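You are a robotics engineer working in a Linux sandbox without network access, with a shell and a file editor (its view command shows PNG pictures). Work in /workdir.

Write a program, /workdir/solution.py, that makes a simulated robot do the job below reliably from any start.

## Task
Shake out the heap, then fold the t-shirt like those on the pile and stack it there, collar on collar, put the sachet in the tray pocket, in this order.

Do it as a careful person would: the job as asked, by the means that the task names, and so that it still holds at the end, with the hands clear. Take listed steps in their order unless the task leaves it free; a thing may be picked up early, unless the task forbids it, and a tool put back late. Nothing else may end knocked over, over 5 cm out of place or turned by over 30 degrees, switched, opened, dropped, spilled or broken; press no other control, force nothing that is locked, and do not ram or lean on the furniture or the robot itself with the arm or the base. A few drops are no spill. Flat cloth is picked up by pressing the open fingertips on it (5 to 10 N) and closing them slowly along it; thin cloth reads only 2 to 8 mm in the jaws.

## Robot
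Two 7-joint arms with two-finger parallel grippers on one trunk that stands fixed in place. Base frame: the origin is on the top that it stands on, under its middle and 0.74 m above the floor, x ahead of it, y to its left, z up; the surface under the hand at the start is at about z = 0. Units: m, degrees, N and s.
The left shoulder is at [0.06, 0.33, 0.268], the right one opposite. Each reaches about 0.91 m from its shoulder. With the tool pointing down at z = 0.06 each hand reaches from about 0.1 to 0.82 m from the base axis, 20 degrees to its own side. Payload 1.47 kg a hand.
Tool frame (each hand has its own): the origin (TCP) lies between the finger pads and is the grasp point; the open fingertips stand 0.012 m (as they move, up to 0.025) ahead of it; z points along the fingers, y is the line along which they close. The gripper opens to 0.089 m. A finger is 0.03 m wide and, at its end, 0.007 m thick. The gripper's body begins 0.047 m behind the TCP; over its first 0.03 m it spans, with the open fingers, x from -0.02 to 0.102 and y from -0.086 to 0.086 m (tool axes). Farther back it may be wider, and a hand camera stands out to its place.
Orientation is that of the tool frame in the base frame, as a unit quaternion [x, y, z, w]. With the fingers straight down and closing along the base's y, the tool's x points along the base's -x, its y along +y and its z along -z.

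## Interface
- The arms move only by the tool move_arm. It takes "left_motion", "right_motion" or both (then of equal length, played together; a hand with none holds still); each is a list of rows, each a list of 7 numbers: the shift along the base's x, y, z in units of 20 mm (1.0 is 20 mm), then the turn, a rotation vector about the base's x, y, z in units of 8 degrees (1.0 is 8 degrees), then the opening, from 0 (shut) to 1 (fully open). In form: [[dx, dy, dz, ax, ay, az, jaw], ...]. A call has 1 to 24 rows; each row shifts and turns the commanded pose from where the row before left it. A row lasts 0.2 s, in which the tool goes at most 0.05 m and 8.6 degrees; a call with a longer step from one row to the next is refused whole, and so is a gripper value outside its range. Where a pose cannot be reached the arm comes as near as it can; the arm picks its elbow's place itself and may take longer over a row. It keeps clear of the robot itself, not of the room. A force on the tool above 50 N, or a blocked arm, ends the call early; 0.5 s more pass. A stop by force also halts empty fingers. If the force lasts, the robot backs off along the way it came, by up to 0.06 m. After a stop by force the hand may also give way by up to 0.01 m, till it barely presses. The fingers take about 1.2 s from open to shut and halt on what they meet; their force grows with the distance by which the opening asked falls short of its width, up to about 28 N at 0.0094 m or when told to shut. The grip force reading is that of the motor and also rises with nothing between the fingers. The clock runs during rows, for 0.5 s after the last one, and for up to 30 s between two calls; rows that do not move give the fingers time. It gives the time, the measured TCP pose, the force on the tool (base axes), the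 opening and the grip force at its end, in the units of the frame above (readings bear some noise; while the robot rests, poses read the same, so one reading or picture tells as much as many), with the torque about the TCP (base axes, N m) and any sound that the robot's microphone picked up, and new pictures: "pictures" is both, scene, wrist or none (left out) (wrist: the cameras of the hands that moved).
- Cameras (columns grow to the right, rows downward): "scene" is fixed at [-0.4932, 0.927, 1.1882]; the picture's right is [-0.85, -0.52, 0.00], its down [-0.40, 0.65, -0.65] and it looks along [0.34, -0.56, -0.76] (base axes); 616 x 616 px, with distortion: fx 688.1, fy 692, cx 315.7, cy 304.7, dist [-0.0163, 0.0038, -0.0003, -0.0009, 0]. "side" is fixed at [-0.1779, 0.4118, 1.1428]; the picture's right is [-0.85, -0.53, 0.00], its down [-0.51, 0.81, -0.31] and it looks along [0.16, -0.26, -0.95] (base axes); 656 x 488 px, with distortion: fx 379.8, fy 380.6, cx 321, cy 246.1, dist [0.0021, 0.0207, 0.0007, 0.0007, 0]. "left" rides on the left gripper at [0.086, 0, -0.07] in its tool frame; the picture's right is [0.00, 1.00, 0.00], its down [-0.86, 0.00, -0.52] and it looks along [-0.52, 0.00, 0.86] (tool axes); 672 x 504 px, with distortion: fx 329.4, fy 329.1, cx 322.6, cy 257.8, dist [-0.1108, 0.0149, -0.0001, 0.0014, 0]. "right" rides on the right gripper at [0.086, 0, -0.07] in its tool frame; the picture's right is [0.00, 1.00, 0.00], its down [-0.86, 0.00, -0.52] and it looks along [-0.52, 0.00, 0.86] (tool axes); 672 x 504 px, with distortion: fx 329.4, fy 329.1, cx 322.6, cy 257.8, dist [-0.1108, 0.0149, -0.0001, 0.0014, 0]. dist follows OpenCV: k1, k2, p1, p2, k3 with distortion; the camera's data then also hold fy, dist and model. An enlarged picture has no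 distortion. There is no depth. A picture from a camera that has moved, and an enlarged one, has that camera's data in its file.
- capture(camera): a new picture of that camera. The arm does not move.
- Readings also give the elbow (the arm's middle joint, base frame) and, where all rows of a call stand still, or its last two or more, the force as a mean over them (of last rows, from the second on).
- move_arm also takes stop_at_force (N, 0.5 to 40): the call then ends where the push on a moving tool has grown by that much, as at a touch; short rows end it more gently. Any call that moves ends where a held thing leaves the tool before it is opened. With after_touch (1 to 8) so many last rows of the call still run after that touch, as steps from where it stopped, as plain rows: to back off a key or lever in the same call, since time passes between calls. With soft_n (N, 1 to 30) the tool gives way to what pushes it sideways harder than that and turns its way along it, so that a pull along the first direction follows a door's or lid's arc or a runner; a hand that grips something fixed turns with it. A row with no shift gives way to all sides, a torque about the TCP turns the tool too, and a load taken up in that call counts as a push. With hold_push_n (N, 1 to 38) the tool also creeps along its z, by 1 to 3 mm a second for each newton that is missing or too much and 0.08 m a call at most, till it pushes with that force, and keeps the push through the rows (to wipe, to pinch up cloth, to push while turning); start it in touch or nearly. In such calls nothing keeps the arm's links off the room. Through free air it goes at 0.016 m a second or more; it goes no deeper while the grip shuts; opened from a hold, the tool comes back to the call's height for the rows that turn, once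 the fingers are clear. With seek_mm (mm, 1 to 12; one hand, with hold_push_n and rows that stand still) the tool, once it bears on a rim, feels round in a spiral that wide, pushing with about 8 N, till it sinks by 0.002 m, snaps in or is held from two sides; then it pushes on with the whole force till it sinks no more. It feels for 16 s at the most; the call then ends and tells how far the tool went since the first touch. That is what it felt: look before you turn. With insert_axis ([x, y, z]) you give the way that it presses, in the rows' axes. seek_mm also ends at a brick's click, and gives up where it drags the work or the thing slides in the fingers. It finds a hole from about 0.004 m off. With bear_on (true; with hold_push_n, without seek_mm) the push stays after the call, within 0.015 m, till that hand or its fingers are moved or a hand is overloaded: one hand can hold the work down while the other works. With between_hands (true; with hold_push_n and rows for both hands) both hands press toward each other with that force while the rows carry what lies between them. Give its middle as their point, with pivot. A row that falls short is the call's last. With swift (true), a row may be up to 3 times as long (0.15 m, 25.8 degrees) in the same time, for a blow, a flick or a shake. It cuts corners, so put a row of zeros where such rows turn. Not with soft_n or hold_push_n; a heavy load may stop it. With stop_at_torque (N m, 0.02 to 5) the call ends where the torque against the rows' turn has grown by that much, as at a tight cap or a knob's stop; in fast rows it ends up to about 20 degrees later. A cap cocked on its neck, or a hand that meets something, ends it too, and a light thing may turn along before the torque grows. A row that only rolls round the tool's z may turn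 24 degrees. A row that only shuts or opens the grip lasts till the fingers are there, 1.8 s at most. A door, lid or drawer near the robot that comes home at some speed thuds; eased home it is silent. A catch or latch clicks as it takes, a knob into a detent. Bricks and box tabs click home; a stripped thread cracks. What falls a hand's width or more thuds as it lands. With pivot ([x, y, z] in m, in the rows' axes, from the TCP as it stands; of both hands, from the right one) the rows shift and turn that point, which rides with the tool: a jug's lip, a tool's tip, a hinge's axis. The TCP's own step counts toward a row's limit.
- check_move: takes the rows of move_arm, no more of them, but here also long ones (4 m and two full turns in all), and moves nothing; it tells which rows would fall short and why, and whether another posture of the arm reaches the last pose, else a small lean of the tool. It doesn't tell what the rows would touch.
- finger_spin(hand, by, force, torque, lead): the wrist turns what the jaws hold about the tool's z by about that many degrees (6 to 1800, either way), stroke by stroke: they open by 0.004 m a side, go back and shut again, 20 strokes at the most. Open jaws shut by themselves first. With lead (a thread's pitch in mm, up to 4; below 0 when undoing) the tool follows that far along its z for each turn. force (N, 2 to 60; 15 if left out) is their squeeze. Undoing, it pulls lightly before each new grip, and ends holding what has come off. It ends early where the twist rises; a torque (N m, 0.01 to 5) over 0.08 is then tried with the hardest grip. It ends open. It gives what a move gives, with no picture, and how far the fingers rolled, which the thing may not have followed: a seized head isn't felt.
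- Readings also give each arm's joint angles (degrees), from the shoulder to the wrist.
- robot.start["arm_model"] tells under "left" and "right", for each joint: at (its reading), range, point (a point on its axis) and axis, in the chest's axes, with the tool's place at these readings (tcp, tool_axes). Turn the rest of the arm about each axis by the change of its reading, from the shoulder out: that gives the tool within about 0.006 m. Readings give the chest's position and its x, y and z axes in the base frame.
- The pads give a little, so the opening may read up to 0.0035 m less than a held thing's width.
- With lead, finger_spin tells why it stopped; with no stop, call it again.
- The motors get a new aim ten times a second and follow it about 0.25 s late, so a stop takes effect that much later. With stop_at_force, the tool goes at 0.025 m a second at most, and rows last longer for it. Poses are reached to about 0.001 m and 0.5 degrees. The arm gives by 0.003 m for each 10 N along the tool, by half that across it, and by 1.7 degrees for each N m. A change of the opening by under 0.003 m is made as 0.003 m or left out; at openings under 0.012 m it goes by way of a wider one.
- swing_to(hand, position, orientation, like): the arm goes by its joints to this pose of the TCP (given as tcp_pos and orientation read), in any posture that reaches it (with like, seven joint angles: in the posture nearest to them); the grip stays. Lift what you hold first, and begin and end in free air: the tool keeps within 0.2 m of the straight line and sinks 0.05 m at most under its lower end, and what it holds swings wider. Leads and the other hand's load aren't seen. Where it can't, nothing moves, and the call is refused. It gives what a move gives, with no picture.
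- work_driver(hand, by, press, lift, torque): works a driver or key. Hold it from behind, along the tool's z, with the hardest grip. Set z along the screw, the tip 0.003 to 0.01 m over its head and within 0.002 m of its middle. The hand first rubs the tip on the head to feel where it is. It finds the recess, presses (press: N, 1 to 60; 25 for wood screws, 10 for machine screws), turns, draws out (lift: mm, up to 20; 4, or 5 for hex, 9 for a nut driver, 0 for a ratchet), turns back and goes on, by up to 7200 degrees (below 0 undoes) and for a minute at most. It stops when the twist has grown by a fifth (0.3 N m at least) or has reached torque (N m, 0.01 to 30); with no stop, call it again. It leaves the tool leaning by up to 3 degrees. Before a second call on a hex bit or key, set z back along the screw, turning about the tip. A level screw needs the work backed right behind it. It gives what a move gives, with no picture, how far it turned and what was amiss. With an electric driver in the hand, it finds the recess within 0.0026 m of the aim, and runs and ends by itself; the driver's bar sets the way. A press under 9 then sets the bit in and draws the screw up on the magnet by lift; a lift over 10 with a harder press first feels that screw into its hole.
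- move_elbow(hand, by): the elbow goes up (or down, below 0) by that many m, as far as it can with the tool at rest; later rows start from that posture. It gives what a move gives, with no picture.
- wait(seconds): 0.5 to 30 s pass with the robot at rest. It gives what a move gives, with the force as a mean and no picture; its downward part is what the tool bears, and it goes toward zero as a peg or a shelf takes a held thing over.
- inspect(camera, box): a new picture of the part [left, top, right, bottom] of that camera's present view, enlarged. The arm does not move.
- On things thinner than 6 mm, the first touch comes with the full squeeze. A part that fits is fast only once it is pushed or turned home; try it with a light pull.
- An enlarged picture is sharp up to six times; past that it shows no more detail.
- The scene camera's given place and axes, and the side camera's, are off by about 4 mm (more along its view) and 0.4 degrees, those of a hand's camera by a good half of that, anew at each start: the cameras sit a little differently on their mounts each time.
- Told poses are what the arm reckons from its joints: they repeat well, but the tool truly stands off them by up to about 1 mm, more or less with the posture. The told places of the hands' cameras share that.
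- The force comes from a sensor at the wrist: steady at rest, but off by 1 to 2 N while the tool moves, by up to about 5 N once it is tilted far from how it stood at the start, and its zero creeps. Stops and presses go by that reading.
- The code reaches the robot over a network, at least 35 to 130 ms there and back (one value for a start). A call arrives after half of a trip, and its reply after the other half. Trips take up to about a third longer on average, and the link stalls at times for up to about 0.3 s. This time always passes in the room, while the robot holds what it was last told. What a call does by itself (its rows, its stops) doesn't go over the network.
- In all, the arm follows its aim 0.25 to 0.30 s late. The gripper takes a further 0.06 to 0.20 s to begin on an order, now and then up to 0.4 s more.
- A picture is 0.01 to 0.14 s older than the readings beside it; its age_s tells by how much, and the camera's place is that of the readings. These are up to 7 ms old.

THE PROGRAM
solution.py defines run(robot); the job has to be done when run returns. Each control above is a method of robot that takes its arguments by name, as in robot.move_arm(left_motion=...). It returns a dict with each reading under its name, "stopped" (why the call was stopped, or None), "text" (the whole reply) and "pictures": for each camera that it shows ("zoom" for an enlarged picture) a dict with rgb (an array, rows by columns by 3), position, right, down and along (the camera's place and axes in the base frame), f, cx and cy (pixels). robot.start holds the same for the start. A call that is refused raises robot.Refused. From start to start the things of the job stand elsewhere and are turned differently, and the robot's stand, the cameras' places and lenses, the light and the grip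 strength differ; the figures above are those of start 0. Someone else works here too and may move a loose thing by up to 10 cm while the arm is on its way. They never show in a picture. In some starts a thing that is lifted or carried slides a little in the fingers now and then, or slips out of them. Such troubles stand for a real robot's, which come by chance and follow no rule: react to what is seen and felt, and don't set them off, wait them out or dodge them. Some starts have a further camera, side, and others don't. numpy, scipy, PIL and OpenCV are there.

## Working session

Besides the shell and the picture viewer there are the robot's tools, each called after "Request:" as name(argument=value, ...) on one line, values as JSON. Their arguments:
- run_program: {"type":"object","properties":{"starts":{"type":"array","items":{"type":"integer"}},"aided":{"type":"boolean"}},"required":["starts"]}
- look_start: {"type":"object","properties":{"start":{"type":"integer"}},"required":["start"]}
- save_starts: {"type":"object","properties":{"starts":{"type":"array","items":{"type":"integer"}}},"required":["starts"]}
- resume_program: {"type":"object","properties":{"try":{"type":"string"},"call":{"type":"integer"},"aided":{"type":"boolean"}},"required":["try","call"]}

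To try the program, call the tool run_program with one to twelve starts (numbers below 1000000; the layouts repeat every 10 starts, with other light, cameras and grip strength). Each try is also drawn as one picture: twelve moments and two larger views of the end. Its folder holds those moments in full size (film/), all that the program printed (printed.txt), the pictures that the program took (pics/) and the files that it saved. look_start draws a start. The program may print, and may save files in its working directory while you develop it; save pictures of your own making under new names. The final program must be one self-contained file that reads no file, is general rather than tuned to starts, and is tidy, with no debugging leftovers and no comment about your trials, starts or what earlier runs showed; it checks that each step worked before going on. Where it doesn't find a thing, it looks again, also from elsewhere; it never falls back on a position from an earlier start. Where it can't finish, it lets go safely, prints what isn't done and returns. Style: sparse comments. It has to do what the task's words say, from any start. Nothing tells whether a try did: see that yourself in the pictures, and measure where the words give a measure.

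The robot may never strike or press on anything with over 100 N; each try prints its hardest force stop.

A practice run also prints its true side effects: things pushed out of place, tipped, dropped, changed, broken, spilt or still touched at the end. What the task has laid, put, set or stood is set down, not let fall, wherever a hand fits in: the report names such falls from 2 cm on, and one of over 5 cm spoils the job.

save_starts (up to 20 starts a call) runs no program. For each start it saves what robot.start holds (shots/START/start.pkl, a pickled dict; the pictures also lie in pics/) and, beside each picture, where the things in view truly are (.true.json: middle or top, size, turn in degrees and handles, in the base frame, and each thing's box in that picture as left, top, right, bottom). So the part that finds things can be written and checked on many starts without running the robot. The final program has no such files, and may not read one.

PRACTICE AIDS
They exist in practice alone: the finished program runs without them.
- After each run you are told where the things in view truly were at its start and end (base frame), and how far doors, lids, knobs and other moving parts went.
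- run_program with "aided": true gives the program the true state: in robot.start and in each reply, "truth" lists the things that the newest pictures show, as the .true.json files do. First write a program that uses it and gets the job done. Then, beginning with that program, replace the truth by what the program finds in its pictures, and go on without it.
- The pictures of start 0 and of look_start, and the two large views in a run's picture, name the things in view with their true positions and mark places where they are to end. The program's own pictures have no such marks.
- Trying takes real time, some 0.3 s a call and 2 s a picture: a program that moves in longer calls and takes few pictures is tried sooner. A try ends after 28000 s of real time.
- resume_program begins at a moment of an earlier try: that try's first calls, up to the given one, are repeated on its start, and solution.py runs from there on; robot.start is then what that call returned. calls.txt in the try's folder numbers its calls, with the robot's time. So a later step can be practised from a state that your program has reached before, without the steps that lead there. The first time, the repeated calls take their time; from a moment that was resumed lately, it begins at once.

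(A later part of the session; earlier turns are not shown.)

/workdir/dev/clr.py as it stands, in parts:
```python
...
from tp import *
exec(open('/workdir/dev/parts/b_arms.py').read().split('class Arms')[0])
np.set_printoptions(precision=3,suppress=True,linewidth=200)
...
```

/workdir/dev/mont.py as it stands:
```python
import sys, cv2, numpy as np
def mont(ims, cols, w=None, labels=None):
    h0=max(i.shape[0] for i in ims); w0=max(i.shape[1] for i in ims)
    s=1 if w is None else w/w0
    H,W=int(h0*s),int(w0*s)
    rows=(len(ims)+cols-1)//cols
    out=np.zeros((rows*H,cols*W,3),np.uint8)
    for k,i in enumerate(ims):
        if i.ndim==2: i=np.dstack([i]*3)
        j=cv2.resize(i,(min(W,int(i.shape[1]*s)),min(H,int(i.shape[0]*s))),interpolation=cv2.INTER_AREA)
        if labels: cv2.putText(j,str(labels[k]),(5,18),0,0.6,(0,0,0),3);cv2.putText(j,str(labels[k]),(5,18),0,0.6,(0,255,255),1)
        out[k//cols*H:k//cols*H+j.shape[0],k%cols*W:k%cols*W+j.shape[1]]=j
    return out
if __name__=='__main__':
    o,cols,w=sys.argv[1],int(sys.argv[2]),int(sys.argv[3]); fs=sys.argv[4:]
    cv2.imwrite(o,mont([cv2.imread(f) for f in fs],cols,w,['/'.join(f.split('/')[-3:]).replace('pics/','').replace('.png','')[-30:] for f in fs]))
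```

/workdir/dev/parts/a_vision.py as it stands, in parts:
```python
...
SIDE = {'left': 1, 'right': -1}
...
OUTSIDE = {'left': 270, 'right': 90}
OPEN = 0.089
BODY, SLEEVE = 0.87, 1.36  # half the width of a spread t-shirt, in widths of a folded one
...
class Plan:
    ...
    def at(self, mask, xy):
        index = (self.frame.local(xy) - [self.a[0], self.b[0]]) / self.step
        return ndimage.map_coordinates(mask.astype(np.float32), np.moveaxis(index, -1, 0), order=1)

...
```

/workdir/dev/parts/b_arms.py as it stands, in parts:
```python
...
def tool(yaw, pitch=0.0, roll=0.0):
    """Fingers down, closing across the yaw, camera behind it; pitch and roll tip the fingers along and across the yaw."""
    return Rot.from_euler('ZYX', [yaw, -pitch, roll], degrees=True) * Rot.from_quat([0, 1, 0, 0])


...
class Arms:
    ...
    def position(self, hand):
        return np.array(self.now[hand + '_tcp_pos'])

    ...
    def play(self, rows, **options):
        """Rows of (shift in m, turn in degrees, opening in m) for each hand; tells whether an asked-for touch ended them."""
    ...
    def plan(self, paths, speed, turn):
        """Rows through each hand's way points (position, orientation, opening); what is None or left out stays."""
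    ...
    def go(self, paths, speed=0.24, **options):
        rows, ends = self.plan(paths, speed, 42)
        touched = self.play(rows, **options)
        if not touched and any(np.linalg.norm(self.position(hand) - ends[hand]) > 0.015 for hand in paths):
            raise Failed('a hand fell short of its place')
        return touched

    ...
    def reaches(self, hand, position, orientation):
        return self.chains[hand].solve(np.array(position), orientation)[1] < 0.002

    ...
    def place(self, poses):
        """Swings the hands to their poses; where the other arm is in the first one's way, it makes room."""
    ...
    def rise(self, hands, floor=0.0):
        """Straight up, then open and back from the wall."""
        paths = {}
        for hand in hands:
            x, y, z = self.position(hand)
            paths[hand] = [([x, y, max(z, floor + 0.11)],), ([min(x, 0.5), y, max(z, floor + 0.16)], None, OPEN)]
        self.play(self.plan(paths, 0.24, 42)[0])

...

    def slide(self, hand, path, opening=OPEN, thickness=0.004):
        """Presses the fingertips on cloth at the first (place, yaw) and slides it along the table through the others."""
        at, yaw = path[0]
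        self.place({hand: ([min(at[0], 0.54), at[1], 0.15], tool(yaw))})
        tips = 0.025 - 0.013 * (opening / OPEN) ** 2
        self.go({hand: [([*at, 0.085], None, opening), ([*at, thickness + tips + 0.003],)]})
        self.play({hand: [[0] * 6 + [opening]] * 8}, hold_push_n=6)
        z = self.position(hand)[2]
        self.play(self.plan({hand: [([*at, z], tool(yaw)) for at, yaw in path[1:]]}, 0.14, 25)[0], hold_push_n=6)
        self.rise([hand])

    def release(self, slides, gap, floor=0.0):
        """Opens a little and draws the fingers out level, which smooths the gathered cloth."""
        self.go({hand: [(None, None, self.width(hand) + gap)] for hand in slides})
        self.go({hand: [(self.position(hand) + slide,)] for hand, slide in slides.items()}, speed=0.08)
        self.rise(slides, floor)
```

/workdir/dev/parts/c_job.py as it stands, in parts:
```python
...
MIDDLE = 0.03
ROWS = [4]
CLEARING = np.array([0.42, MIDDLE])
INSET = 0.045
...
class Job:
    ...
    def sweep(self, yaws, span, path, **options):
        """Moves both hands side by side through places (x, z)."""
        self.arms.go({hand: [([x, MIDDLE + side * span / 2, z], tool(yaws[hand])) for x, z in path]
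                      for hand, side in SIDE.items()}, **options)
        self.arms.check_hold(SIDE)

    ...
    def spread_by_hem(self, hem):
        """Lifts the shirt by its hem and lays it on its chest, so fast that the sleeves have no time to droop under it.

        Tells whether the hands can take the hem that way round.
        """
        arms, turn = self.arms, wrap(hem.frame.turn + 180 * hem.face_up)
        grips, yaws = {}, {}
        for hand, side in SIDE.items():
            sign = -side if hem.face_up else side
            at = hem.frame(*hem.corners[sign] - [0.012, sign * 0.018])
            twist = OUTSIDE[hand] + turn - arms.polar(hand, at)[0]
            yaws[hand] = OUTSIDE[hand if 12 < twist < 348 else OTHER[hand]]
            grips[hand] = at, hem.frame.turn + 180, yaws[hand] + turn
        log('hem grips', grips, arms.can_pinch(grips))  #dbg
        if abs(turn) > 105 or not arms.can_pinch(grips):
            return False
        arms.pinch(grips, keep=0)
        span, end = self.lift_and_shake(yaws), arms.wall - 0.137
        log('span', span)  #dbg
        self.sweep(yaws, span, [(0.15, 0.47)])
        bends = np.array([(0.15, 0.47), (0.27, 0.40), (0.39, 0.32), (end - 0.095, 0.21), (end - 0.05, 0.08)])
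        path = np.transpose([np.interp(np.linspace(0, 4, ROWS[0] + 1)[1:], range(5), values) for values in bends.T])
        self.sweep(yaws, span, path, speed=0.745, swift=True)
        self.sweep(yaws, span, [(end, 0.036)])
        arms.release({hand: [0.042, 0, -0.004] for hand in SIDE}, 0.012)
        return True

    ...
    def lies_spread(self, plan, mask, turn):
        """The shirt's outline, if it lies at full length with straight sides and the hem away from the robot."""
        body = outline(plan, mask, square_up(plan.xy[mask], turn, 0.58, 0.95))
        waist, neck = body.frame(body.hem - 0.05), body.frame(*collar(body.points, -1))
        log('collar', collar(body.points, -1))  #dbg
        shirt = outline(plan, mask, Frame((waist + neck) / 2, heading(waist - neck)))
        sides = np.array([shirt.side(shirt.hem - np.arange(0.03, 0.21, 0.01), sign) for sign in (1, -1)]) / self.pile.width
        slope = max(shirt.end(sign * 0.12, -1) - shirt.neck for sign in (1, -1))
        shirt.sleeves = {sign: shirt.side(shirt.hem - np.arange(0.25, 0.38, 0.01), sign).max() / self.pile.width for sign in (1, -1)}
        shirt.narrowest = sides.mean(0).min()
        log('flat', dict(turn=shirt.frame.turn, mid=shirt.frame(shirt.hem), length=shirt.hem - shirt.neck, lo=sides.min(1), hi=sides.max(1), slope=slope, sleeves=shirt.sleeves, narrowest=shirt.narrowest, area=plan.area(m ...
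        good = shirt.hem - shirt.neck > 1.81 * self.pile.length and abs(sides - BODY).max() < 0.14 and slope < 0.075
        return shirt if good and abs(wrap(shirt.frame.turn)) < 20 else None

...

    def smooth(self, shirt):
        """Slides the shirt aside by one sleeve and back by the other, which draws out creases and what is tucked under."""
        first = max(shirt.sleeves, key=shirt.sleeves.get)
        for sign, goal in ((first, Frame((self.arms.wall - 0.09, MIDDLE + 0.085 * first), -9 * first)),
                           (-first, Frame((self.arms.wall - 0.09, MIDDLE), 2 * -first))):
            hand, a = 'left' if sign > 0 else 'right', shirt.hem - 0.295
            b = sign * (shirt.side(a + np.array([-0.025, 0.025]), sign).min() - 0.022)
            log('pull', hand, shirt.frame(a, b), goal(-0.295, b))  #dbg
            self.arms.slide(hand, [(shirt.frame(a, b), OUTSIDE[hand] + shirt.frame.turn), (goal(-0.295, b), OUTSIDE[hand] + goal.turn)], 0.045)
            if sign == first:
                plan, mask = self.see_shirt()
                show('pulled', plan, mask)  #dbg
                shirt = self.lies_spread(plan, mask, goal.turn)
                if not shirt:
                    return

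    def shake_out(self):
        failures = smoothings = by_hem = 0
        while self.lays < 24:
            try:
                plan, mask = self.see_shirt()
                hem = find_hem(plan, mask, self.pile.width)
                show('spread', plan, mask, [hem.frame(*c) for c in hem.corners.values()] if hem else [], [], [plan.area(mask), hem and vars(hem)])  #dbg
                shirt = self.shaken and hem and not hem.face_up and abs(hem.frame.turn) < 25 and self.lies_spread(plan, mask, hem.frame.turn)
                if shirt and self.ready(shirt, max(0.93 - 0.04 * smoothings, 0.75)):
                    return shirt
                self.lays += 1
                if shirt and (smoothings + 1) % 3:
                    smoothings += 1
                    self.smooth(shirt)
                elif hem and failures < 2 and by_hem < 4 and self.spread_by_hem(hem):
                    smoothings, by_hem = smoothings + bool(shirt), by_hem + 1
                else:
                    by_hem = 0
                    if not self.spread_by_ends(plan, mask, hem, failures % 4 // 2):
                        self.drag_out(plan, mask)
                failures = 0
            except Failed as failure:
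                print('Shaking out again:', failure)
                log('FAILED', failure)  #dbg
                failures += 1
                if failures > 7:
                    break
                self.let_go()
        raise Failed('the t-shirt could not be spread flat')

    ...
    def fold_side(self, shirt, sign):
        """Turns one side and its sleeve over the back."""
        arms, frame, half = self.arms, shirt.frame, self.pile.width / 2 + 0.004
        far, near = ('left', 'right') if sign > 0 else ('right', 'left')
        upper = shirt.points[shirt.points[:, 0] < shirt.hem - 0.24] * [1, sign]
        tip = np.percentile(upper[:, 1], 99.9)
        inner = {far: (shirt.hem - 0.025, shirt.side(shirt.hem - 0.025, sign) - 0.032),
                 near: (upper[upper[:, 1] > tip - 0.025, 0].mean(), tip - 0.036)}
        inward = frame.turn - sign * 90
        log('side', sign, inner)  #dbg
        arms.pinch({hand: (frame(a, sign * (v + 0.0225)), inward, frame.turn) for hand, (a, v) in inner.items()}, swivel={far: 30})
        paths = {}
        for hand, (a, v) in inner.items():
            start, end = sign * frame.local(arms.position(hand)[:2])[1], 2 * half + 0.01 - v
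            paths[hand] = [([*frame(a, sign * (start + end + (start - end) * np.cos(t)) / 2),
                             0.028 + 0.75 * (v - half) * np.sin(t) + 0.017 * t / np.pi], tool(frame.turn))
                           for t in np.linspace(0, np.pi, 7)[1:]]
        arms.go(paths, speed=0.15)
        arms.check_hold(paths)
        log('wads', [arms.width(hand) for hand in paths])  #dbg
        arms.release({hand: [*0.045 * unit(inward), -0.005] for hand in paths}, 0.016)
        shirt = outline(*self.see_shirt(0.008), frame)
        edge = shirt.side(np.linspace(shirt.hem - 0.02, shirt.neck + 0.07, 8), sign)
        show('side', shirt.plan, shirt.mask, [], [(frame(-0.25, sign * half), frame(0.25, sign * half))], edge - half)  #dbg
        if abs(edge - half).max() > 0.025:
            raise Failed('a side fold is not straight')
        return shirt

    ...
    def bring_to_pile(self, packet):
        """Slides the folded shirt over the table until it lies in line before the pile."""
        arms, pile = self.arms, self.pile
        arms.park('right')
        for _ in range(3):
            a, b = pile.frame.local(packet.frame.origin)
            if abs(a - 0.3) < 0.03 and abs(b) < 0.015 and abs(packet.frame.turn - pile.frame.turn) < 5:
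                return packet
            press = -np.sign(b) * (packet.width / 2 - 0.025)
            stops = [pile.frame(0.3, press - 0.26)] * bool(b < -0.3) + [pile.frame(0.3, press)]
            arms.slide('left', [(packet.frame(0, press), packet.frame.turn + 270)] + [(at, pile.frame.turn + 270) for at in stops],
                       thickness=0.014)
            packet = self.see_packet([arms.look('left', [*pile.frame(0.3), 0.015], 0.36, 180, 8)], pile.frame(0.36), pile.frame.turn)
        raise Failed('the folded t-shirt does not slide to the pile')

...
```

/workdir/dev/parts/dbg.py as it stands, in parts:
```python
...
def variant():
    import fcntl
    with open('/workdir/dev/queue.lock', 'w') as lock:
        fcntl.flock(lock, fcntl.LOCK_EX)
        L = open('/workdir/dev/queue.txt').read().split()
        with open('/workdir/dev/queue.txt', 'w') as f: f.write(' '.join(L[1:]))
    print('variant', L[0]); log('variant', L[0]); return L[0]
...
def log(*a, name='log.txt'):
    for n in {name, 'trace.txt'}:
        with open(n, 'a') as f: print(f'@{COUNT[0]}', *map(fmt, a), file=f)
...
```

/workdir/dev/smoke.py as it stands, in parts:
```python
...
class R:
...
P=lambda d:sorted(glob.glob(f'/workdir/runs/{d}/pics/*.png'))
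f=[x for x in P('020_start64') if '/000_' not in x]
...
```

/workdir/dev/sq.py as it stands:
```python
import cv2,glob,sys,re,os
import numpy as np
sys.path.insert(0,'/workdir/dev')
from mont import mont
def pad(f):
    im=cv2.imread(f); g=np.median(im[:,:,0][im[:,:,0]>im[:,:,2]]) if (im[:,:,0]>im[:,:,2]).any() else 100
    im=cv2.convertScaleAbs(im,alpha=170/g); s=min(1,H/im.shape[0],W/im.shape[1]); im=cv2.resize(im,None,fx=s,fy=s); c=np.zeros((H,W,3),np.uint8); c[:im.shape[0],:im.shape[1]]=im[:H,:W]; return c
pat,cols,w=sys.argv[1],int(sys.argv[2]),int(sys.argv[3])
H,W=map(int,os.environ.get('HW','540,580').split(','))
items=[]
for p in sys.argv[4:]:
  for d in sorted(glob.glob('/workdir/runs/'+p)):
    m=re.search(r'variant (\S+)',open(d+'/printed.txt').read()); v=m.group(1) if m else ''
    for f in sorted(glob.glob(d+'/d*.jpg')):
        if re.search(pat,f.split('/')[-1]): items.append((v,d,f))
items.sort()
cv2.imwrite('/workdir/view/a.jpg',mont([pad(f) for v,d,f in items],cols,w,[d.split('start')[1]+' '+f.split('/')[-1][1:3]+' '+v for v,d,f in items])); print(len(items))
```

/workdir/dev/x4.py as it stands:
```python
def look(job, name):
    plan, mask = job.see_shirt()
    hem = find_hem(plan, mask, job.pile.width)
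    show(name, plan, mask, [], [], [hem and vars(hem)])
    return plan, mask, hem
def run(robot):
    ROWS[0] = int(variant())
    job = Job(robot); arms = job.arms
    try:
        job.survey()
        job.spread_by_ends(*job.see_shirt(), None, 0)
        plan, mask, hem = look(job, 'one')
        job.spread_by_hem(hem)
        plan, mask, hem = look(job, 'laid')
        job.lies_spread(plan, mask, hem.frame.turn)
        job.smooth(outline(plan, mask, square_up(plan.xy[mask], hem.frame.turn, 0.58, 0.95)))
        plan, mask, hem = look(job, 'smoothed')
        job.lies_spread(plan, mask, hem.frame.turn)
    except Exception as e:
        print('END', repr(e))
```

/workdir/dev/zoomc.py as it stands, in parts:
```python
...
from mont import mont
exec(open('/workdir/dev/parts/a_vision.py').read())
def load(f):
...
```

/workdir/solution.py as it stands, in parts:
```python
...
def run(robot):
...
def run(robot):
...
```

View /workdir/view/a.jpg

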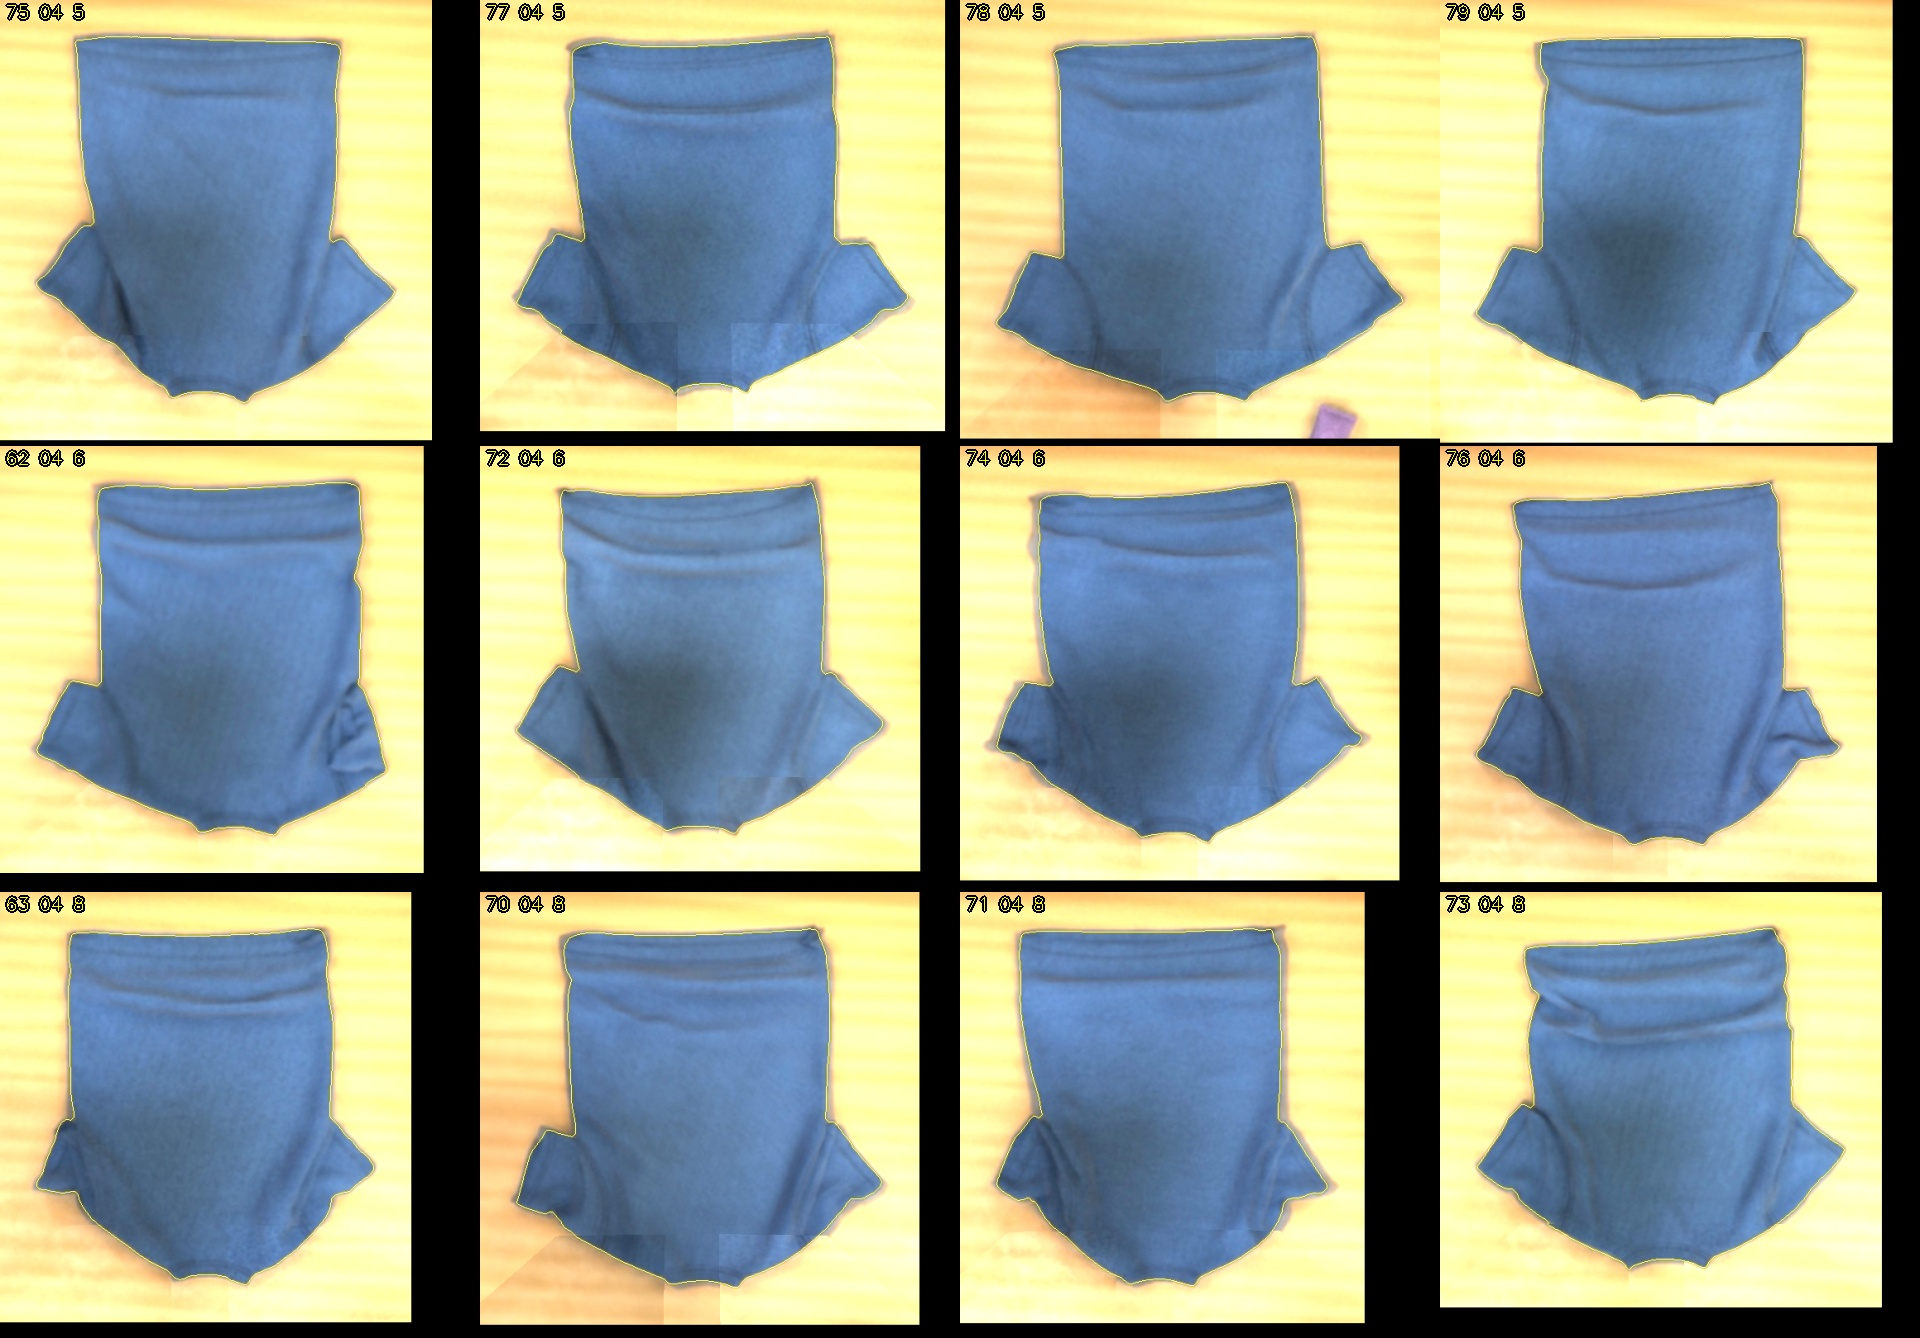

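```bash
cd /workdir && cp -r dev/parts dev/parts_v3 && python - <<'E'
p='dev/parts/b_arms.py'; s=open(p).read()
i=s.index('    def slide(self'); j=s.index('    def release(self')
s=s[:i]+'''    def press(self, places, opening, thickness):
        """Presses the fingertips of each hand on cloth at (place, yaw)."""
        self.place({hand: ([min(at[0], 0.54), at[1], 0.15], tool(yaw)) for hand, (at, yaw) in places.items()})
        tips = 0.025 - 0.013 * (opening / OPEN) ** 2
        self.go({hand: [([*at, 0.085], None, opening), ([*at, thickness + tips + 0.003],)] for hand, (at, _) in places.items()})
        self.play({hand: [[0] * 6 + [opening]] * 8 for hand in places}, hold_push_n=6)

    def slide(self, paths, **options):
        """Slides pressed-on cloth along the table through each hand's (place, yaw), and lifts the hands."""
        paths = {hand: [([*at, self.position(hand)[2]], tool(yaw)) for at, yaw in path] for hand, path in paths.items()}
        self.play(self.plan(paths, 0.14, 25)[0], **options)
        self.rise(paths)

'''+s[j:]
open(p,'w').write(s)
p='dev/parts/c_job.py'; s=open(p).read()
i=s.index('    def smooth(self'); j=s.index('    def shake_out(self')
s=s[:i]+'''    def smooth(self, shirt):
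        """Slides the sleeves apart until the shirt is taut, which draws out creases and what is tucked under."""
        frame, places, paths = shirt.frame, {}, {}
        for hand, side in SIDE.items():
            a, tip = sleeve_end(shirt, side)
            places[hand] = frame(a, side * (tip - 0.032)), OUTSIDE[hand] + frame.turn
            paths[hand] = [(frame(shirt.hem - 0.312, side * (1.05 * SLEEVE * self.pile.width - 0.032)), places[hand][1])]
        log('smooth', places, paths)  #dbg
        self.arms.press(places, 0.02, 0.006)
        self.arms.slide(paths, stop_at_force=7)

'''+s[j:]
s=s.replace('''        upper = shirt.points[shirt.points[:, 0] < shirt.hem - 0.24] * [1, sign]
        tip = np.percentile(upper[:, 1], 99.9)
''','''        cuff, tip = sleeve_end(shirt, sign)
''').replace("near: (upper[upper[:, 1] > tip - 0.025, 0].mean(), tip - 0.036)}","near: (cuff, tip - 0.036)}")
s=s.replace('''            arms.slide('left', [(packet.frame(0, press), packet.frame.turn + 270)] + [(at, pile.frame.turn + 270) for at in stops],
                       thickness=0.014)
''','''            arms.press({'left': (packet.frame(0, press), packet.frame.turn + 270)}, OPEN, 0.014)
            arms.slide({'left': [(at, pile.frame.turn + 270) for at in stops]}, hold_push_n=6)
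''')
i=s.index("        bends = np.array"); j=s.index("        self.sweep(yaws, span, path, speed=0.745")
s=s[:i]+"        path = PATHS[ROWS[0]](end)\n"+s[j:]
s=s.replace("ROWS = [4]\n",'''ROWS = ['a']
PATHS = dict(a=lambda e: [(0.245, 0.41), (0.34, 0.335), (e - 0.14, 0.25), (e - 0.085, 0.16), (e - 0.05, 0.07)],
             b=lambda e: [(0.24, 0.39), (0.325, 0.305), (e - 0.165, 0.22), (e - 0.105, 0.14), (e - 0.055, 0.065)],
             c=lambda e: [(0.22, 0.405), (0.29, 0.34), (0.355, 0.275), (e - 0.15, 0.205), (e - 0.1, 0.135), (e - 0.055, 0.065)])
''')
s=s.replace("shirt.sleeves = {sign: shirt.side(shirt.hem - np.arange(0.25, 0.38, 0.01), sign).max() / self.pile.width for sign in (1, -1)}","shirt.sleeves = {sign: sleeve_end(shirt, sign)[1] / self.pile.width for sign in (1, -1)}")
open(p,'w').write(s)
p='dev/parts/a_vision.py'; s=open(p).read()
s+='''

def sleeve_end(shirt, sign):
    """Where along the shirt the end of a sleeve lies, and how far out it reaches."""
    upper = shirt.points[shirt.points[:, 0] < shirt.hem - 0.2] * [1, sign]
    tip = np.percentile(upper[:, 1], 99.9)
    return upper[upper[:, 1] > tip - 0.025, 0].mean(), tip
'''
open(p,'w').write(s)
p='dev/x4.py'; s=open(p).read()
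s=s.replace("int(variant())","variant()")
open(p,'w').write(s)
E
cat dev/smoke.py; python dev/build.py dev dev/x4.py && echo "a b c a b c a b c a b c" > dev/queue.txt
```

```text
# runs the job logic against recorded pictures with a stub robot, to catch coding errors
import sys,pickle,os,glob,json,traceback
sys.path[:0]=['/workdir','/workdir/dev']; os.makedirs('/tmp/smoke',exist_ok=True); os.chdir('/tmp/smoke')
from solution import *
from geo import load
class R:
    class Refused(Exception): pass
    def __init__(s,files):
        s.start=pickle.load(open('/workdir/shots/4/start.pkl','rb')); s.now={k:v for k,v in s.start.items() if k.startswith(('left','right'))}; s.files=files; s.now.update(stopped=None,text='every row is in reach')
    def swing_to(s,hand,position,orientation,like):
        s.now=dict(s.now); s.now.update({hand+'_tcp_pos':position,hand+'_orientation':orientation,hand+'_joint angles':like}); return s.now
    def move_arm(s,**k):
        s.now=dict(s.now,stopped=None)
        s.now=dict(s.now)
        for h in SIDE:
            if h+'_motion' in k:
                m=np.array(k[h+'_motion']); assert len(m)<=24 and np.isfinite(m).all()
                lim=3 if k.get('swift') else 1
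                assert np.linalg.norm(m[:,:3],axis=1).max()<=2.5*lim and np.linalg.norm(m[:,3:6],axis=1).max()<=1.075*lim,m
                if 'stop_at_force' in k and len(m)>3 and abs(m[0,1])>0.01: m=m[:1]; s.now['stopped']='as was asked'
                o=Rot.from_quat(s.now[h+'_orientation'])
                for r in m: o=Rot.from_rotvec(r[3:6]*8,degrees=True)*o
                s.now.update({h+'_tcp_pos':list(np.array(s.now[h+'_tcp_pos'])+m[:,:3].sum(0)*.02),h+'_orientation':o.as_quat(),h+'_gripper_width':max(m[-1,6]*OPEN,0.004)})
        return s.now
    def check_move(s,**k): return s.now
    def capture(s,camera):
        while not s.files[0].endswith(camera+'.png'): s.files.pop(0)
        return {'pictures':{camera:load(s.files.pop(0))}}
P=lambda d:sorted(glob.glob(f'/workdir/runs/{d}/pics/*.png'))
f=[x for x in P('020_start64') if '/000_' not in x]
N=lambda *n:[x for k in n for x in f if f'/{k:03d}_' in x]
seq=N(4,5,7,10,12,13,16,36,37)+P('024_start64')[-6:-2]+N(133,134,147,148,161,162,175,176)+P('023_start64')[-3:-2]+N(188,190,193)
Job.ready0=Job.ready; Job.ready=lambda s,a,b: COUNT[0]>60
run(R(seq))
print(open('log.txt').read()[-4500:]); os.remove('log.txt')
1188 lines
```

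```bash
cd /workdir && python - <<'E'
s=open('dev/smoke.py').read()
i=s.index("f=[x for x in P('020_start64')")
s=s[:i]+'''f=[x for x in P(sys.argv[1]) if '/000_' not in x]
f+=f[-2:]*int(sys.argv[2])
import solution
if len(sys.argv)>3: solution.variant=lambda: sys.argv[3]
try: run(R(f))
except BaseException: traceback.print_exc()
if os.path.exists('log.txt'): print(open('log.txt').read()[-int(os.environ.get('TAIL',1500)):]); os.remove('log.txt')
'''
open('dev/replay.py','w').write(s)
E
python dev/replay.py 028_start75 1 b; cat dev/queue.txt
```

```text
@4 wall 0.702
@8 d01 pile {frame: F([0.185 0.568] 17.6), width: 0.180, length: 0.225, z: 0.036, fill: 0.947, out: 0.002, motif: [-0.07   0.002]}
@13 d02 ends {right: [[ 0.34  -0.271], 94.760, 184.760], left: [[ 0.28  -0.098], 314.733, 224.733]}
@22 span 0.168
@29 d03 one [{frame: F([0.302 0.027] -180.0), corners: {1: [-0.008  0.156], -1: [-0.005 -0.156]}, face_up: True, score: 0.781}]
@29 hem grips {left: [[0.319 0.165], 0, 270.000], right: [[ 0.322 -0.111], 0, 90.000]} True
@38 span 0.262
@48 d04 laid [{frame: F([0.627 0.032] 0.0), corners: {1: [-0.005  0.158], -1: [-0.011 -0.16 ]}, face_up: False, score: 0.939}]
@48 collar [-0.226  0.007]
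@48 flat {turn: 0.293, mid: [0.625 0.03 ], length: 0.440, lo: [0.789 0.842], hi: [0.878 0.881], slope: 0.074, sleeves: {1: 1.125, -1: 1.212}, narrowest: 0.816, area: 0.134}
@48 smooth {left: [[0.332 0.199], 271.331], right: [[ 0.318 -0.157], 91.331]} {left: [[[0.308 0.249], 271.331]], right: [[[ 0.318 -0.201], 91.331]]}
@58 d05 smoothed [{frame: F([0.627 0.032] 0.0), corners: {1: [-0.005  0.158], -1: [-0.011 -0.16 ]}, face_up: False, score: 0.939}]
@58 collar [-0.226  0.007]
@58 flat {turn: 0.293, mid: [0.625 0.03 ], length: 0.440, lo: [0.789 0.842], hi: [0.878 0.881], slope: 0.074, sleeves: {1: 1.125, -1: 1.212}, narrowest: 0.816, area: 0.134}

a b c a b c a b c a b c
```

Request:
run_program(starts=[70,71,72,73,74,75,76,77,78,79,62,63])

```text
start 70: the program ran to its end; ended at 117 s after 58 calls; force stops 0; side effects: none; picture: runs/029_start70/film.png
truly, at the start (base frame, m): blue t-shirt middle [0.323, -0.261, 0.028], its own corners (two of the hem, then the upper outer ends) [[0.26, -0.244, 0.002], [0.29, -0.331, 0.002], [0.32, -0.357, 0.001], [0.278, -0.179, 0.001]], the middle of its top edge [0.423, -0.28, 0.002], 20% lying open; sachet middle [0.075, -0.155, 0.011], turned -110.0 degrees; tray pocket top [0.001, 0.541, 0.008], turned 92.0 degrees
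truly, at the end (base frame, m): blue t-shirt middle [0.377, 0.019, 0.003], its own corners (two of the hem, then the upper outer ends) [[0.597, 0.183, 0.007], [0.595, -0.122, 0.008], [0.274, -0.233, 0.004], [0.263, 0.265, 0.006]], the middle of its top edge [0.185, 0.012, 0.002], 99% lying open; sachet middle [0.075, -0.155, 0.011], turned -110.0 degrees; tray pocket top [0.001, 0.541, 0.008], turned 92.0 degrees
variant b

start 71: the program ran to its end; ended at 117 s after 58 calls; force stops 0; side effects: none; picture: runs/029_start71/film.png
truly, at the start (base frame, m): blue t-shirt middle [0.324, -0.181, 0.028], its own corners (two of the hem, then the upper outer ends) [[0.259, -0.176, 0.002], [0.305, -0.256, 0.002], [0.34, -0.276, 0.001], [0.265, -0.109, 0.001]], the middle of its top edge [0.426, -0.181, 0.002], 21% lying open; sachet middle [0.081, -0.141, 0.011], turned -115.0 degrees; tray pocket top [-0.014, 0.533, 0.008], turned 95.0 degrees; lid board middle [0.519, 0.135, 0.746], turned -90.0 degrees; crank wheel middle [0.434, 0.2, 0.775], turned -90.0 degrees
truly, at the end (base frame, m): blue t-shirt middle [0.374, 0.017, 0.004], its own corners (two of the hem, then the upper outer ends) [[0.585, 0.194, 0.007], [0.601, -0.125, 0.016], [0.278, -0.198, 0.027], [0.252, 0.254, 0.007]], the middle of its top edge [0.184, 0.001, 0.002], 95% lying open; sachet middle [0.081, -0.141, 0.011], turned -115.0 degrees; tray pocket top [-0.014, 0.533, 0.008], turned 95.0 degrees; crank wheel middle [0.434, 0.2, 0.775], turned -90.0 degrees; lid board middle [0.519, 0.135, 0.746], turned -90.0 degrees
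variant c

start 72: the program ran to its end; ended at 124 s after 58 calls; force stops 0; side effects: none; picture: runs/029_start72/film.png
truly, at the start (base frame, m): blue t-shirt middle [0.322, -0.241, 0.028], its own corners (two of the hem, then the upper outer ends) [[0.263, -0.212, 0.002], [0.276, -0.303, 0.002], [0.301, -0.335, 0.001], [0.293, -0.152, 0.001]], the middle of its top edge [0.417, -0.279, 0.002], 20% lying open; sachet middle [0.063, -0.142, 0.011], turned -123.0 degrees; tray pocket top [0.008, 0.574, 0.008], turned 88.0 degrees; crank wheel middle [0.434, 0.2, 0.775], turned -90.0 degrees; lid board middle [0.519, 0.135, 0.746], turned -90.0 degrees
truly, at the end (base frame, m): blue t-shirt middle [0.379, 0.03, 0.003], its own corners (two of the hem, then the upper outer ends) [[0.602, 0.192, 0.007], [0.602, -0.128, 0.013], [0.27, -0.22, 0.003], [0.269, 0.278, 0.004]], the middle of its top edge [0.186, 0.028, 0.002], 99% lying open; sachet middle [0.063, -0.142, 0.011], turned -123.0 degrees; tray pocket top [0.008, 0.574, 0.008], turned 88.0 degrees; crank wheel middle [0.434, 0.2, 0.775], turned -90.0 degrees; lid board middle [0.519, 0.135, 0.746], turned -90.0 degrees; churn lid middle [0.584, 0.135, 0.771], turned -90.0 degrees
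variant c

start 73: the program ran to its end; ended at 116 s after 58 calls; force stops 0; side effects: none; picture: runs/029_start73/film.png
truly, at the start (base frame, m): blue t-shirt middle [0.326, -0.269, 0.028], its own corners (two of the hem, then the upper outer ends) [[0.264, -0.249, 0.002], [0.289, -0.337, 0.002], [0.318, -0.366, 0.001], [0.286, -0.185, 0.001]], the middle of its top edge [0.425, -0.294, 0.002], 20% lying open; sachet middle [0.097, -0.112, 0.011], turned -103.0 degrees; tray pocket top [-0.013, 0.545, 0.008], turned 100.0 degrees
truly, at the end (base frame, m): blue t-shirt middle [0.377, 0.034, 0.003], its own corners (two of the hem, then the upper outer ends) [[0.602, 0.192, 0.012], [0.598, -0.128, 0.01], [0.27, -0.216, 0.005], [0.269, 0.28, 0.01]], the middle of its top edge [0.183, 0.032, 0.002], 99% lying open; sachet middle [0.097, -0.112, 0.011], turned -103.0 degrees; tray pocket top [-0.013, 0.545, 0.008], turned 100.0 degrees; lid board middle [0.519, 0.135, 0.746], turned -90.0 degrees
variant b

start 74: the program ran to its end; ended at 121 s after 58 calls; force stops 0; side effects: none; picture: runs/029_start74/film.png
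truly, at the start (base frame, m): blue t-shirt middle [0.336, -0.162, 0.028], its own corners (two of the hem, then the upper outer ends) [[0.272, -0.146, 0.002], [0.304, -0.233, 0.002], [0.335, -0.259, 0.001], [0.289, -0.081, 0.001]], the middle of its top edge [0.436, -0.179, 0.002], 20% lying open; sachet middle [0.11, -0.163, 0.011], turned -64.0 degrees; tray pocket top [-0.014, 0.571, 0.008], turned 93.0 degrees
truly, at the end (base frame, m): blue t-shirt middle [0.377, 0.03, 0.003], its own corners (two of the hem, then the upper outer ends) [[0.598, 0.191, 0.007], [0.603, -0.127, 0.013], [0.266, -0.219, 0.006], [0.269, 0.279, 0.005]], the middle of its top edge [0.182, 0.029, 0.003], 100% lying open; sachet middle [0.11, -0.163, 0.011], turned -64.0 degrees; tray pocket top [-0.014, 0.571, 0.008], turned 93.0 degrees; crank wheel middle [0.434, 0.2, 0.775], turned -90.0 degrees; lid board middle [0.519, 0.135, 0.746], turned -90.0 degrees
variant a

start 75: the program ran to its end; ended at 110 s after 58 calls; force stops 0; side effects: none; picture: runs/029_start75/film.png
truly, at the start (base frame, m): blue t-shirt middle [0.339, -0.179, 0.028], its own corners (two of the hem, then the upper outer ends) [[0.278, -0.157, 0.002], [0.3, -0.246, 0.002], [0.329, -0.275, 0.001], [0.301, -0.094, 0.001]], the middle of its top edge [0.437, -0.206, 0.002], 20% lying open; sachet middle [0.072, -0.156, 0.011], turned -75.0 degrees; tray pocket top [0.022, 0.523, 0.008], turned 106.0 degrees
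truly, at the end (base frame, m): blue t-shirt middle [0.359, -0.036, 0.005], its own corners (two of the hem, then the upper outer ends) [[0.565, 0.146, 0.005], [0.555, -0.172, 0.013], [0.286, -0.286, 0.001], [0.245, 0.167, 0.028]], the middle of its top edge [0.182, -0.058, 0.002], 85% lying open; sachet middle [0.072, -0.156, 0.011], turned -75.0 degrees; tray pocket top [0.022, 0.523, 0.008], turned 106.0 degrees; lid board middle [0.519, 0.135, 0.746], turned -90.0 degrees
variant c

start 76: the program ran to its end; ended at 121 s after 58 calls; force stops 0; side effects: none; picture: runs/029_start76/film.png
truly, at the start (base frame, m): blue t-shirt middle [0.345, -0.198, 0.028], its own corners (two of the hem, then the upper outer ends) [[0.281, -0.183, 0.002], [0.314, -0.269, 0.002], [0.345, -0.295, 0.001], [0.297, -0.118, 0.001]], the middle of its top edge [0.446, -0.214, 0.002], 20% lying open; sachet middle [0.092, -0.159, 0.011], turned -86.0 degrees; tray pocket top [0.019, 0.575, 0.008], turned 88.0 degrees
truly, at the end (base frame, m): blue t-shirt middle [0.384, 0.029, 0.004], its own corners (two of the hem, then the upper outer ends) [[0.597, 0.199, 0.01], [0.603, -0.119, 0.014], [0.287, -0.168, 0.022], [0.27, 0.267, 0.004]], the middle of its top edge [0.195, 0.015, 0.002], 93% lying open; sachet middle [0.092, -0.159, 0.011], turned -86.0 degrees; tray pocket top [0.019, 0.575, 0.008], turned 88.0 degrees
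variant a

start 77: the program ran to its end; ended at 121 s after 58 calls; force stops 0; side effects: none; picture: runs/029_start77/film.png
truly, at the start (base frame, m): blue t-shirt middle [0.342, -0.175, 0.028], its own corners (two of the hem, then the upper outer ends) [[0.281, -0.15, 0.002], [0.3, -0.24, 0.002], [0.327, -0.27, 0.001], [0.307, -0.088, 0.001]], the middle of its top edge [0.438, -0.206, 0.002], 21% lying open; sachet middle [0.076, -0.141, 0.011], turned -95.0 degrees; tray pocket top [-0.006, 0.576, 0.008], turned 88.0 degrees
truly, at the end (base frame, m): blue t-shirt middle [0.389, 0.023, 0.004], its own corners (two of the hem, then the upper outer ends) [[0.602, 0.187, 0.013], [0.603, -0.128, 0.018], [0.283, -0.206, 0.017], [0.273, 0.268, 0.003]], the middle of its top edge [0.198, 0.014, 0.003], 96% lying open; sachet middle [0.076, -0.141, 0.011], turned -95.0 degrees; tray pocket top [-0.006, 0.576, 0.008], turned 88.0 degrees
variant a

start 78: the program ran to its end; ended at 121 s after 58 calls; force stops 0; side effects: none; picture: runs/029_start78/film.png
truly, at the start (base frame, m): blue t-shirt middle [0.353, -0.16, 0.028], its own corners (two of the hem, then the upper outer ends) [[0.288, -0.159, 0.002], [0.338, -0.236, 0.002], [0.374, -0.255, 0.001], [0.29, -0.092, 0.001]], the middle of its top edge [0.455, -0.155, 0.002], 20% lying open; sachet middle [0.163, -0.142, 0.011], turned -110.0 degrees; tray pocket top [0.025, 0.549, 0.008], turned 88.0 degrees; crank wheel middle [0.484, 0.2, 0.775], turned -90.0 degrees
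truly, at the end (base frame, m): blue t-shirt middle [0.398, 0.01, 0.003], its own corners (two of the hem, then the upper outer ends) [[0.61, 0.187, 0.008], [0.629, -0.131, 0.014], [0.292, -0.208, 0.016], [0.272, 0.246, 0.001]], the middle of its top edge [0.205, -0.006, 0.002], 96% lying open; sachet middle [0.163, -0.142, 0.011], turned -110.0 degrees; tray pocket top [0.025, 0.549, 0.008], turned 88.0 degrees; crank wheel middle [0.484, 0.2, 0.775], turned -90.0 degrees; lid board middle [0.569, 0.135, 0.746], turned -90.0 degrees
variant a

start 79: the program ran to its end; ended at 113 s after 58 calls; force stops 0; side effects: none; picture: runs/029_start79/film.png
truly, at the start (base frame, m): blue t-shirt middle [0.36, -0.195, 0.028], its own corners (two of the hem, then the upper outer ends) [[0.295, -0.198, 0.002], [0.35, -0.272, 0.002], [0.388, -0.288, 0.001], [0.292, -0.131, 0.001]], the middle of its top edge [0.461, -0.182, 0.002], 20% lying open; sachet middle [0.069, -0.125, 0.011], turned -103.0 degrees; tray pocket top [-0.011, 0.545, 0.008], turned 99.0 degrees
truly, at the end (base frame, m): blue t-shirt middle [0.376, 0.026, 0.003], its own corners (two of the hem, then the upper outer ends) [[0.597, 0.193, 0.008], [0.601, -0.128, 0.013], [0.275, -0.229, 0.005], [0.26, 0.272, 0.003]], the middle of its top edge [0.181, 0.019, 0.002], 99% lying open; sachet middle [0.069, -0.125, 0.011], turned -103.0 degrees; tray pocket top [-0.011, 0.545, 0.008], turned 99.0 degrees; crank wheel middle [0.434, 0.2, 0.775], turned -90.0 degrees; lid board middle [0.519, 0.135, 0.746], turned -90.0 degrees
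variant c

start 62: the program ran to its end; ended at 120 s after 58 calls; force stops 0; side effects: none; picture: runs/029_start62/film.png
truly, at the start (base frame, m): blue t-shirt middle [0.322, -0.241, 0.028], its own corners (two of the hem, then the upper outer ends) [[0.263, -0.212, 0.002], [0.276, -0.303, 0.002], [0.301, -0.335, 0.001], [0.293, -0.152, 0.001]], the middle of its top edge [0.417, -0.279, 0.002], 20% lying open; sachet middle [0.063, -0.142, 0.011], turned -123.0 degrees; tray pocket top [0.008, 0.574, 0.008], turned 88.0 degrees
truly, at the end (base frame, m): blue t-shirt middle [0.372, 0.012, 0.003], its own corners (two of the hem, then the upper outer ends) [[0.586, 0.185, 0.012], [0.601, -0.126, 0.014], [0.27, -0.196, 0.02], [0.25, 0.25, 0.003]], the middle of its top edge [0.179, -0.003, 0.003], 96% lying open; sachet middle [0.063, -0.142, 0.011], turned -123.0 degrees; tray pocket top [0.008, 0.574, 0.008], turned 88.0 degrees
variant b

start 63: the program ran to its end; ended at 119 s after 58 calls; force stops 0; side effects: none; picture: runs/029_start63/film.png
truly, at the start (base frame, m): blue t-shirt middle [0.326, -0.269, 0.028], its own corners (two of the hem, then the upper outer ends) [[0.264, -0.249, 0.002], [0.289, -0.337, 0.002], [0.318, -0.366, 0.001], [0.286, -0.185, 0.001]], the middle of its top edge [0.425, -0.294, 0.002], 20% lying open; sachet middle [0.097, -0.112, 0.011], turned -103.0 degrees; tray pocket top [-0.013, 0.545, 0.008], turned 100.0 degrees
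truly, at the end (base frame, m): blue t-shirt middle [0.373, 0.026, 0.003], its own corners (two of the hem, then the upper outer ends) [[0.593, 0.193, 0.006], [0.599, -0.129, 0.011], [0.281, -0.222, 0.01], [0.258, 0.271, 0.006]], the middle of its top edge [0.179, 0.019, 0.002], 98% lying open; sachet middle [0.097, -0.112, 0.011], turned -103.0 degrees; tray pocket top [-0.013, 0.545, 0.008], turned 100.0 degrees
variant b
```

```bash
cd /workdir; python dev/sq.py 'laid|smoothed' 6 330 '029_*'; for d in runs/029_*; do echo $(head -1 $d/printed.txt) ${d: -2} $(grep flat $d/log.txt | sed -E 's/.*length: ([0-9.]+).*sleeves: /L\1 /; s/, area.*//') $(grep -A2 "@53 move" $d/trace.txt | sed -E 's/.*STOP=(.{18}).*/\1/; s/ w=.*F=/ /; s/q=.*//; s/@53.*//'); done | sort
```

```text
24
variant a 74 L0.442 {1: 1.311, -1: 1.301}, narrowest: 0.873 L0.431 {1: 1.385, -1: 1.372}, narrowest: 0.884 l [0.2888, 0.2494, 0.0276] [-0.8, -2.6, 5.1] r [0.2912, -0.1956, 0.0278] [-0.3, 2.4, 4.8]
variant a 76 L0.441 {1: 1.212, -1: 0.938}, narrowest: 0.838 L0.422 {1: 1.411, -1: 1.184}, narrowest: 0.878 l [0.292, 0.2549, 0.0273] [0.3, -4.1, 4.0] r [0.2982, -0.1858, 0.0301] [0.2, 2.4, 3.9]
variant a 77 L0.436 {1: 1.305, -1: 1.053}, narrowest: 0.860 L0.428 {1: 1.395, -1: 1.274}, narrowest: 0.869 l [0.3024, 0.2523, 0.0279] [-0.8, -3.6, 4.5] r [0.2985, -0.1923, 0.03] [-0.8, 2.6, 4.3]
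variant a 78 L0.439 {1: 1.348, -1: 1.125}, narrowest: 0.877 L0.429 {1: 1.371, -1: 1.231}, narrowest: 0.874 l [0.309, 0.2475, 0.0277] [-0.5, -4.1, 5.0] r [0.312, -0.1975, 0.0293] [-0.7, 3.3, 4.0]
variant b 62 L0.440 {1: 1.332, -1: 1.066}, narrowest: 0.888 L0.431 {1: 1.404, -1: 1.243}, narrowest: 0.890 l [0.2856, 0.2442, 0.0275] [0.2, -3.4, 3.8] r [0.2929, -0.1957, 0.0298] [-0.6, 2.4, 4.1]
variant b 63 L0.443 {1: 1.349, -1: 1.286}, narrowest: 0.875 L0.432 {1: 1.412, -1: 1.352}, narrowest: 0.883 l [0.2798, 0.2442, 0.0281] [-0.5, -2.1, 3.2] r [0.2908, -0.2013, 0.0273] [-0.3, 3.1, 4.3]
variant b 70 L0.440 {1: 1.291, -1: 1.294}, narrowest: 0.855 L0.426 {1: 1.384, -1: 1.355}, narrowest: 0.868 l [0.2895, 0.2472, 0.0271] [-0.5, -2.9, 4.6] r [0.29, -0.2051, 0.0282] [-0.9, 2.8, 4.8]
variant b 73 L0.441 {1: 1.323, -1: 1.323}, narrowest: 0.875 L0.429 {1: 1.400, -1: 1.370}, narrowest: 0.883 l [0.29, 0.2543, 0.0272] [-1.0, -2.7, 5.3] r [0.2887, -0.1935, 0.0278] [-1.2, 1.6, 4.9]
variant c 71 L0.436 {1: 1.297, -1: 0.980}, narrowest: 0.856 L0.422 {1: 1.368, -1: 1.203}, narrowest: 0.866 l [0.2789, 0.244, 0.0276] [0.3, -3.5, 4.6] r [0.2967, -0.2024, 0.0292] [-0.3, 2.5, 4.2]
variant c 72 L0.443 {1: 1.298, -1: 1.317}, narrowest: 0.865 L0.432 {1: 1.371, -1: 1.359}, narrowest: 0.872 l [0.2944, 0.2551, 0.0279] [-0.9, -3.3, 4.9] r [0.2912, -0.1989, 0.0277] [-0.7, 3.2, 4.2]
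variant c 75 L0.437 {1: 1.009, -1: 1.098}, narrowest: 0.837 L0.407 {1: 1.226, -1: 1.300}, narrowest: 0.728 l [0.2941, 0.2408, 0.0304] [0.2, -3.6, 3.9] r [0.3079, -0.2064, 0.0291] [-0.3, 2.7, 4.3]
variant c 79 L0.444 {1: 1.340, -1: 1.357}, narrowest: 0.882 L0.434 {1: 1.401, -1: 1.394}, narrowest: 0.887 l [0.2823, 0.2464, 0.028] [-0.7, -1.6, 4.9] r [0.2913, -0.2014, 0.0277] [-1.3, 1.7, 5.7]
```

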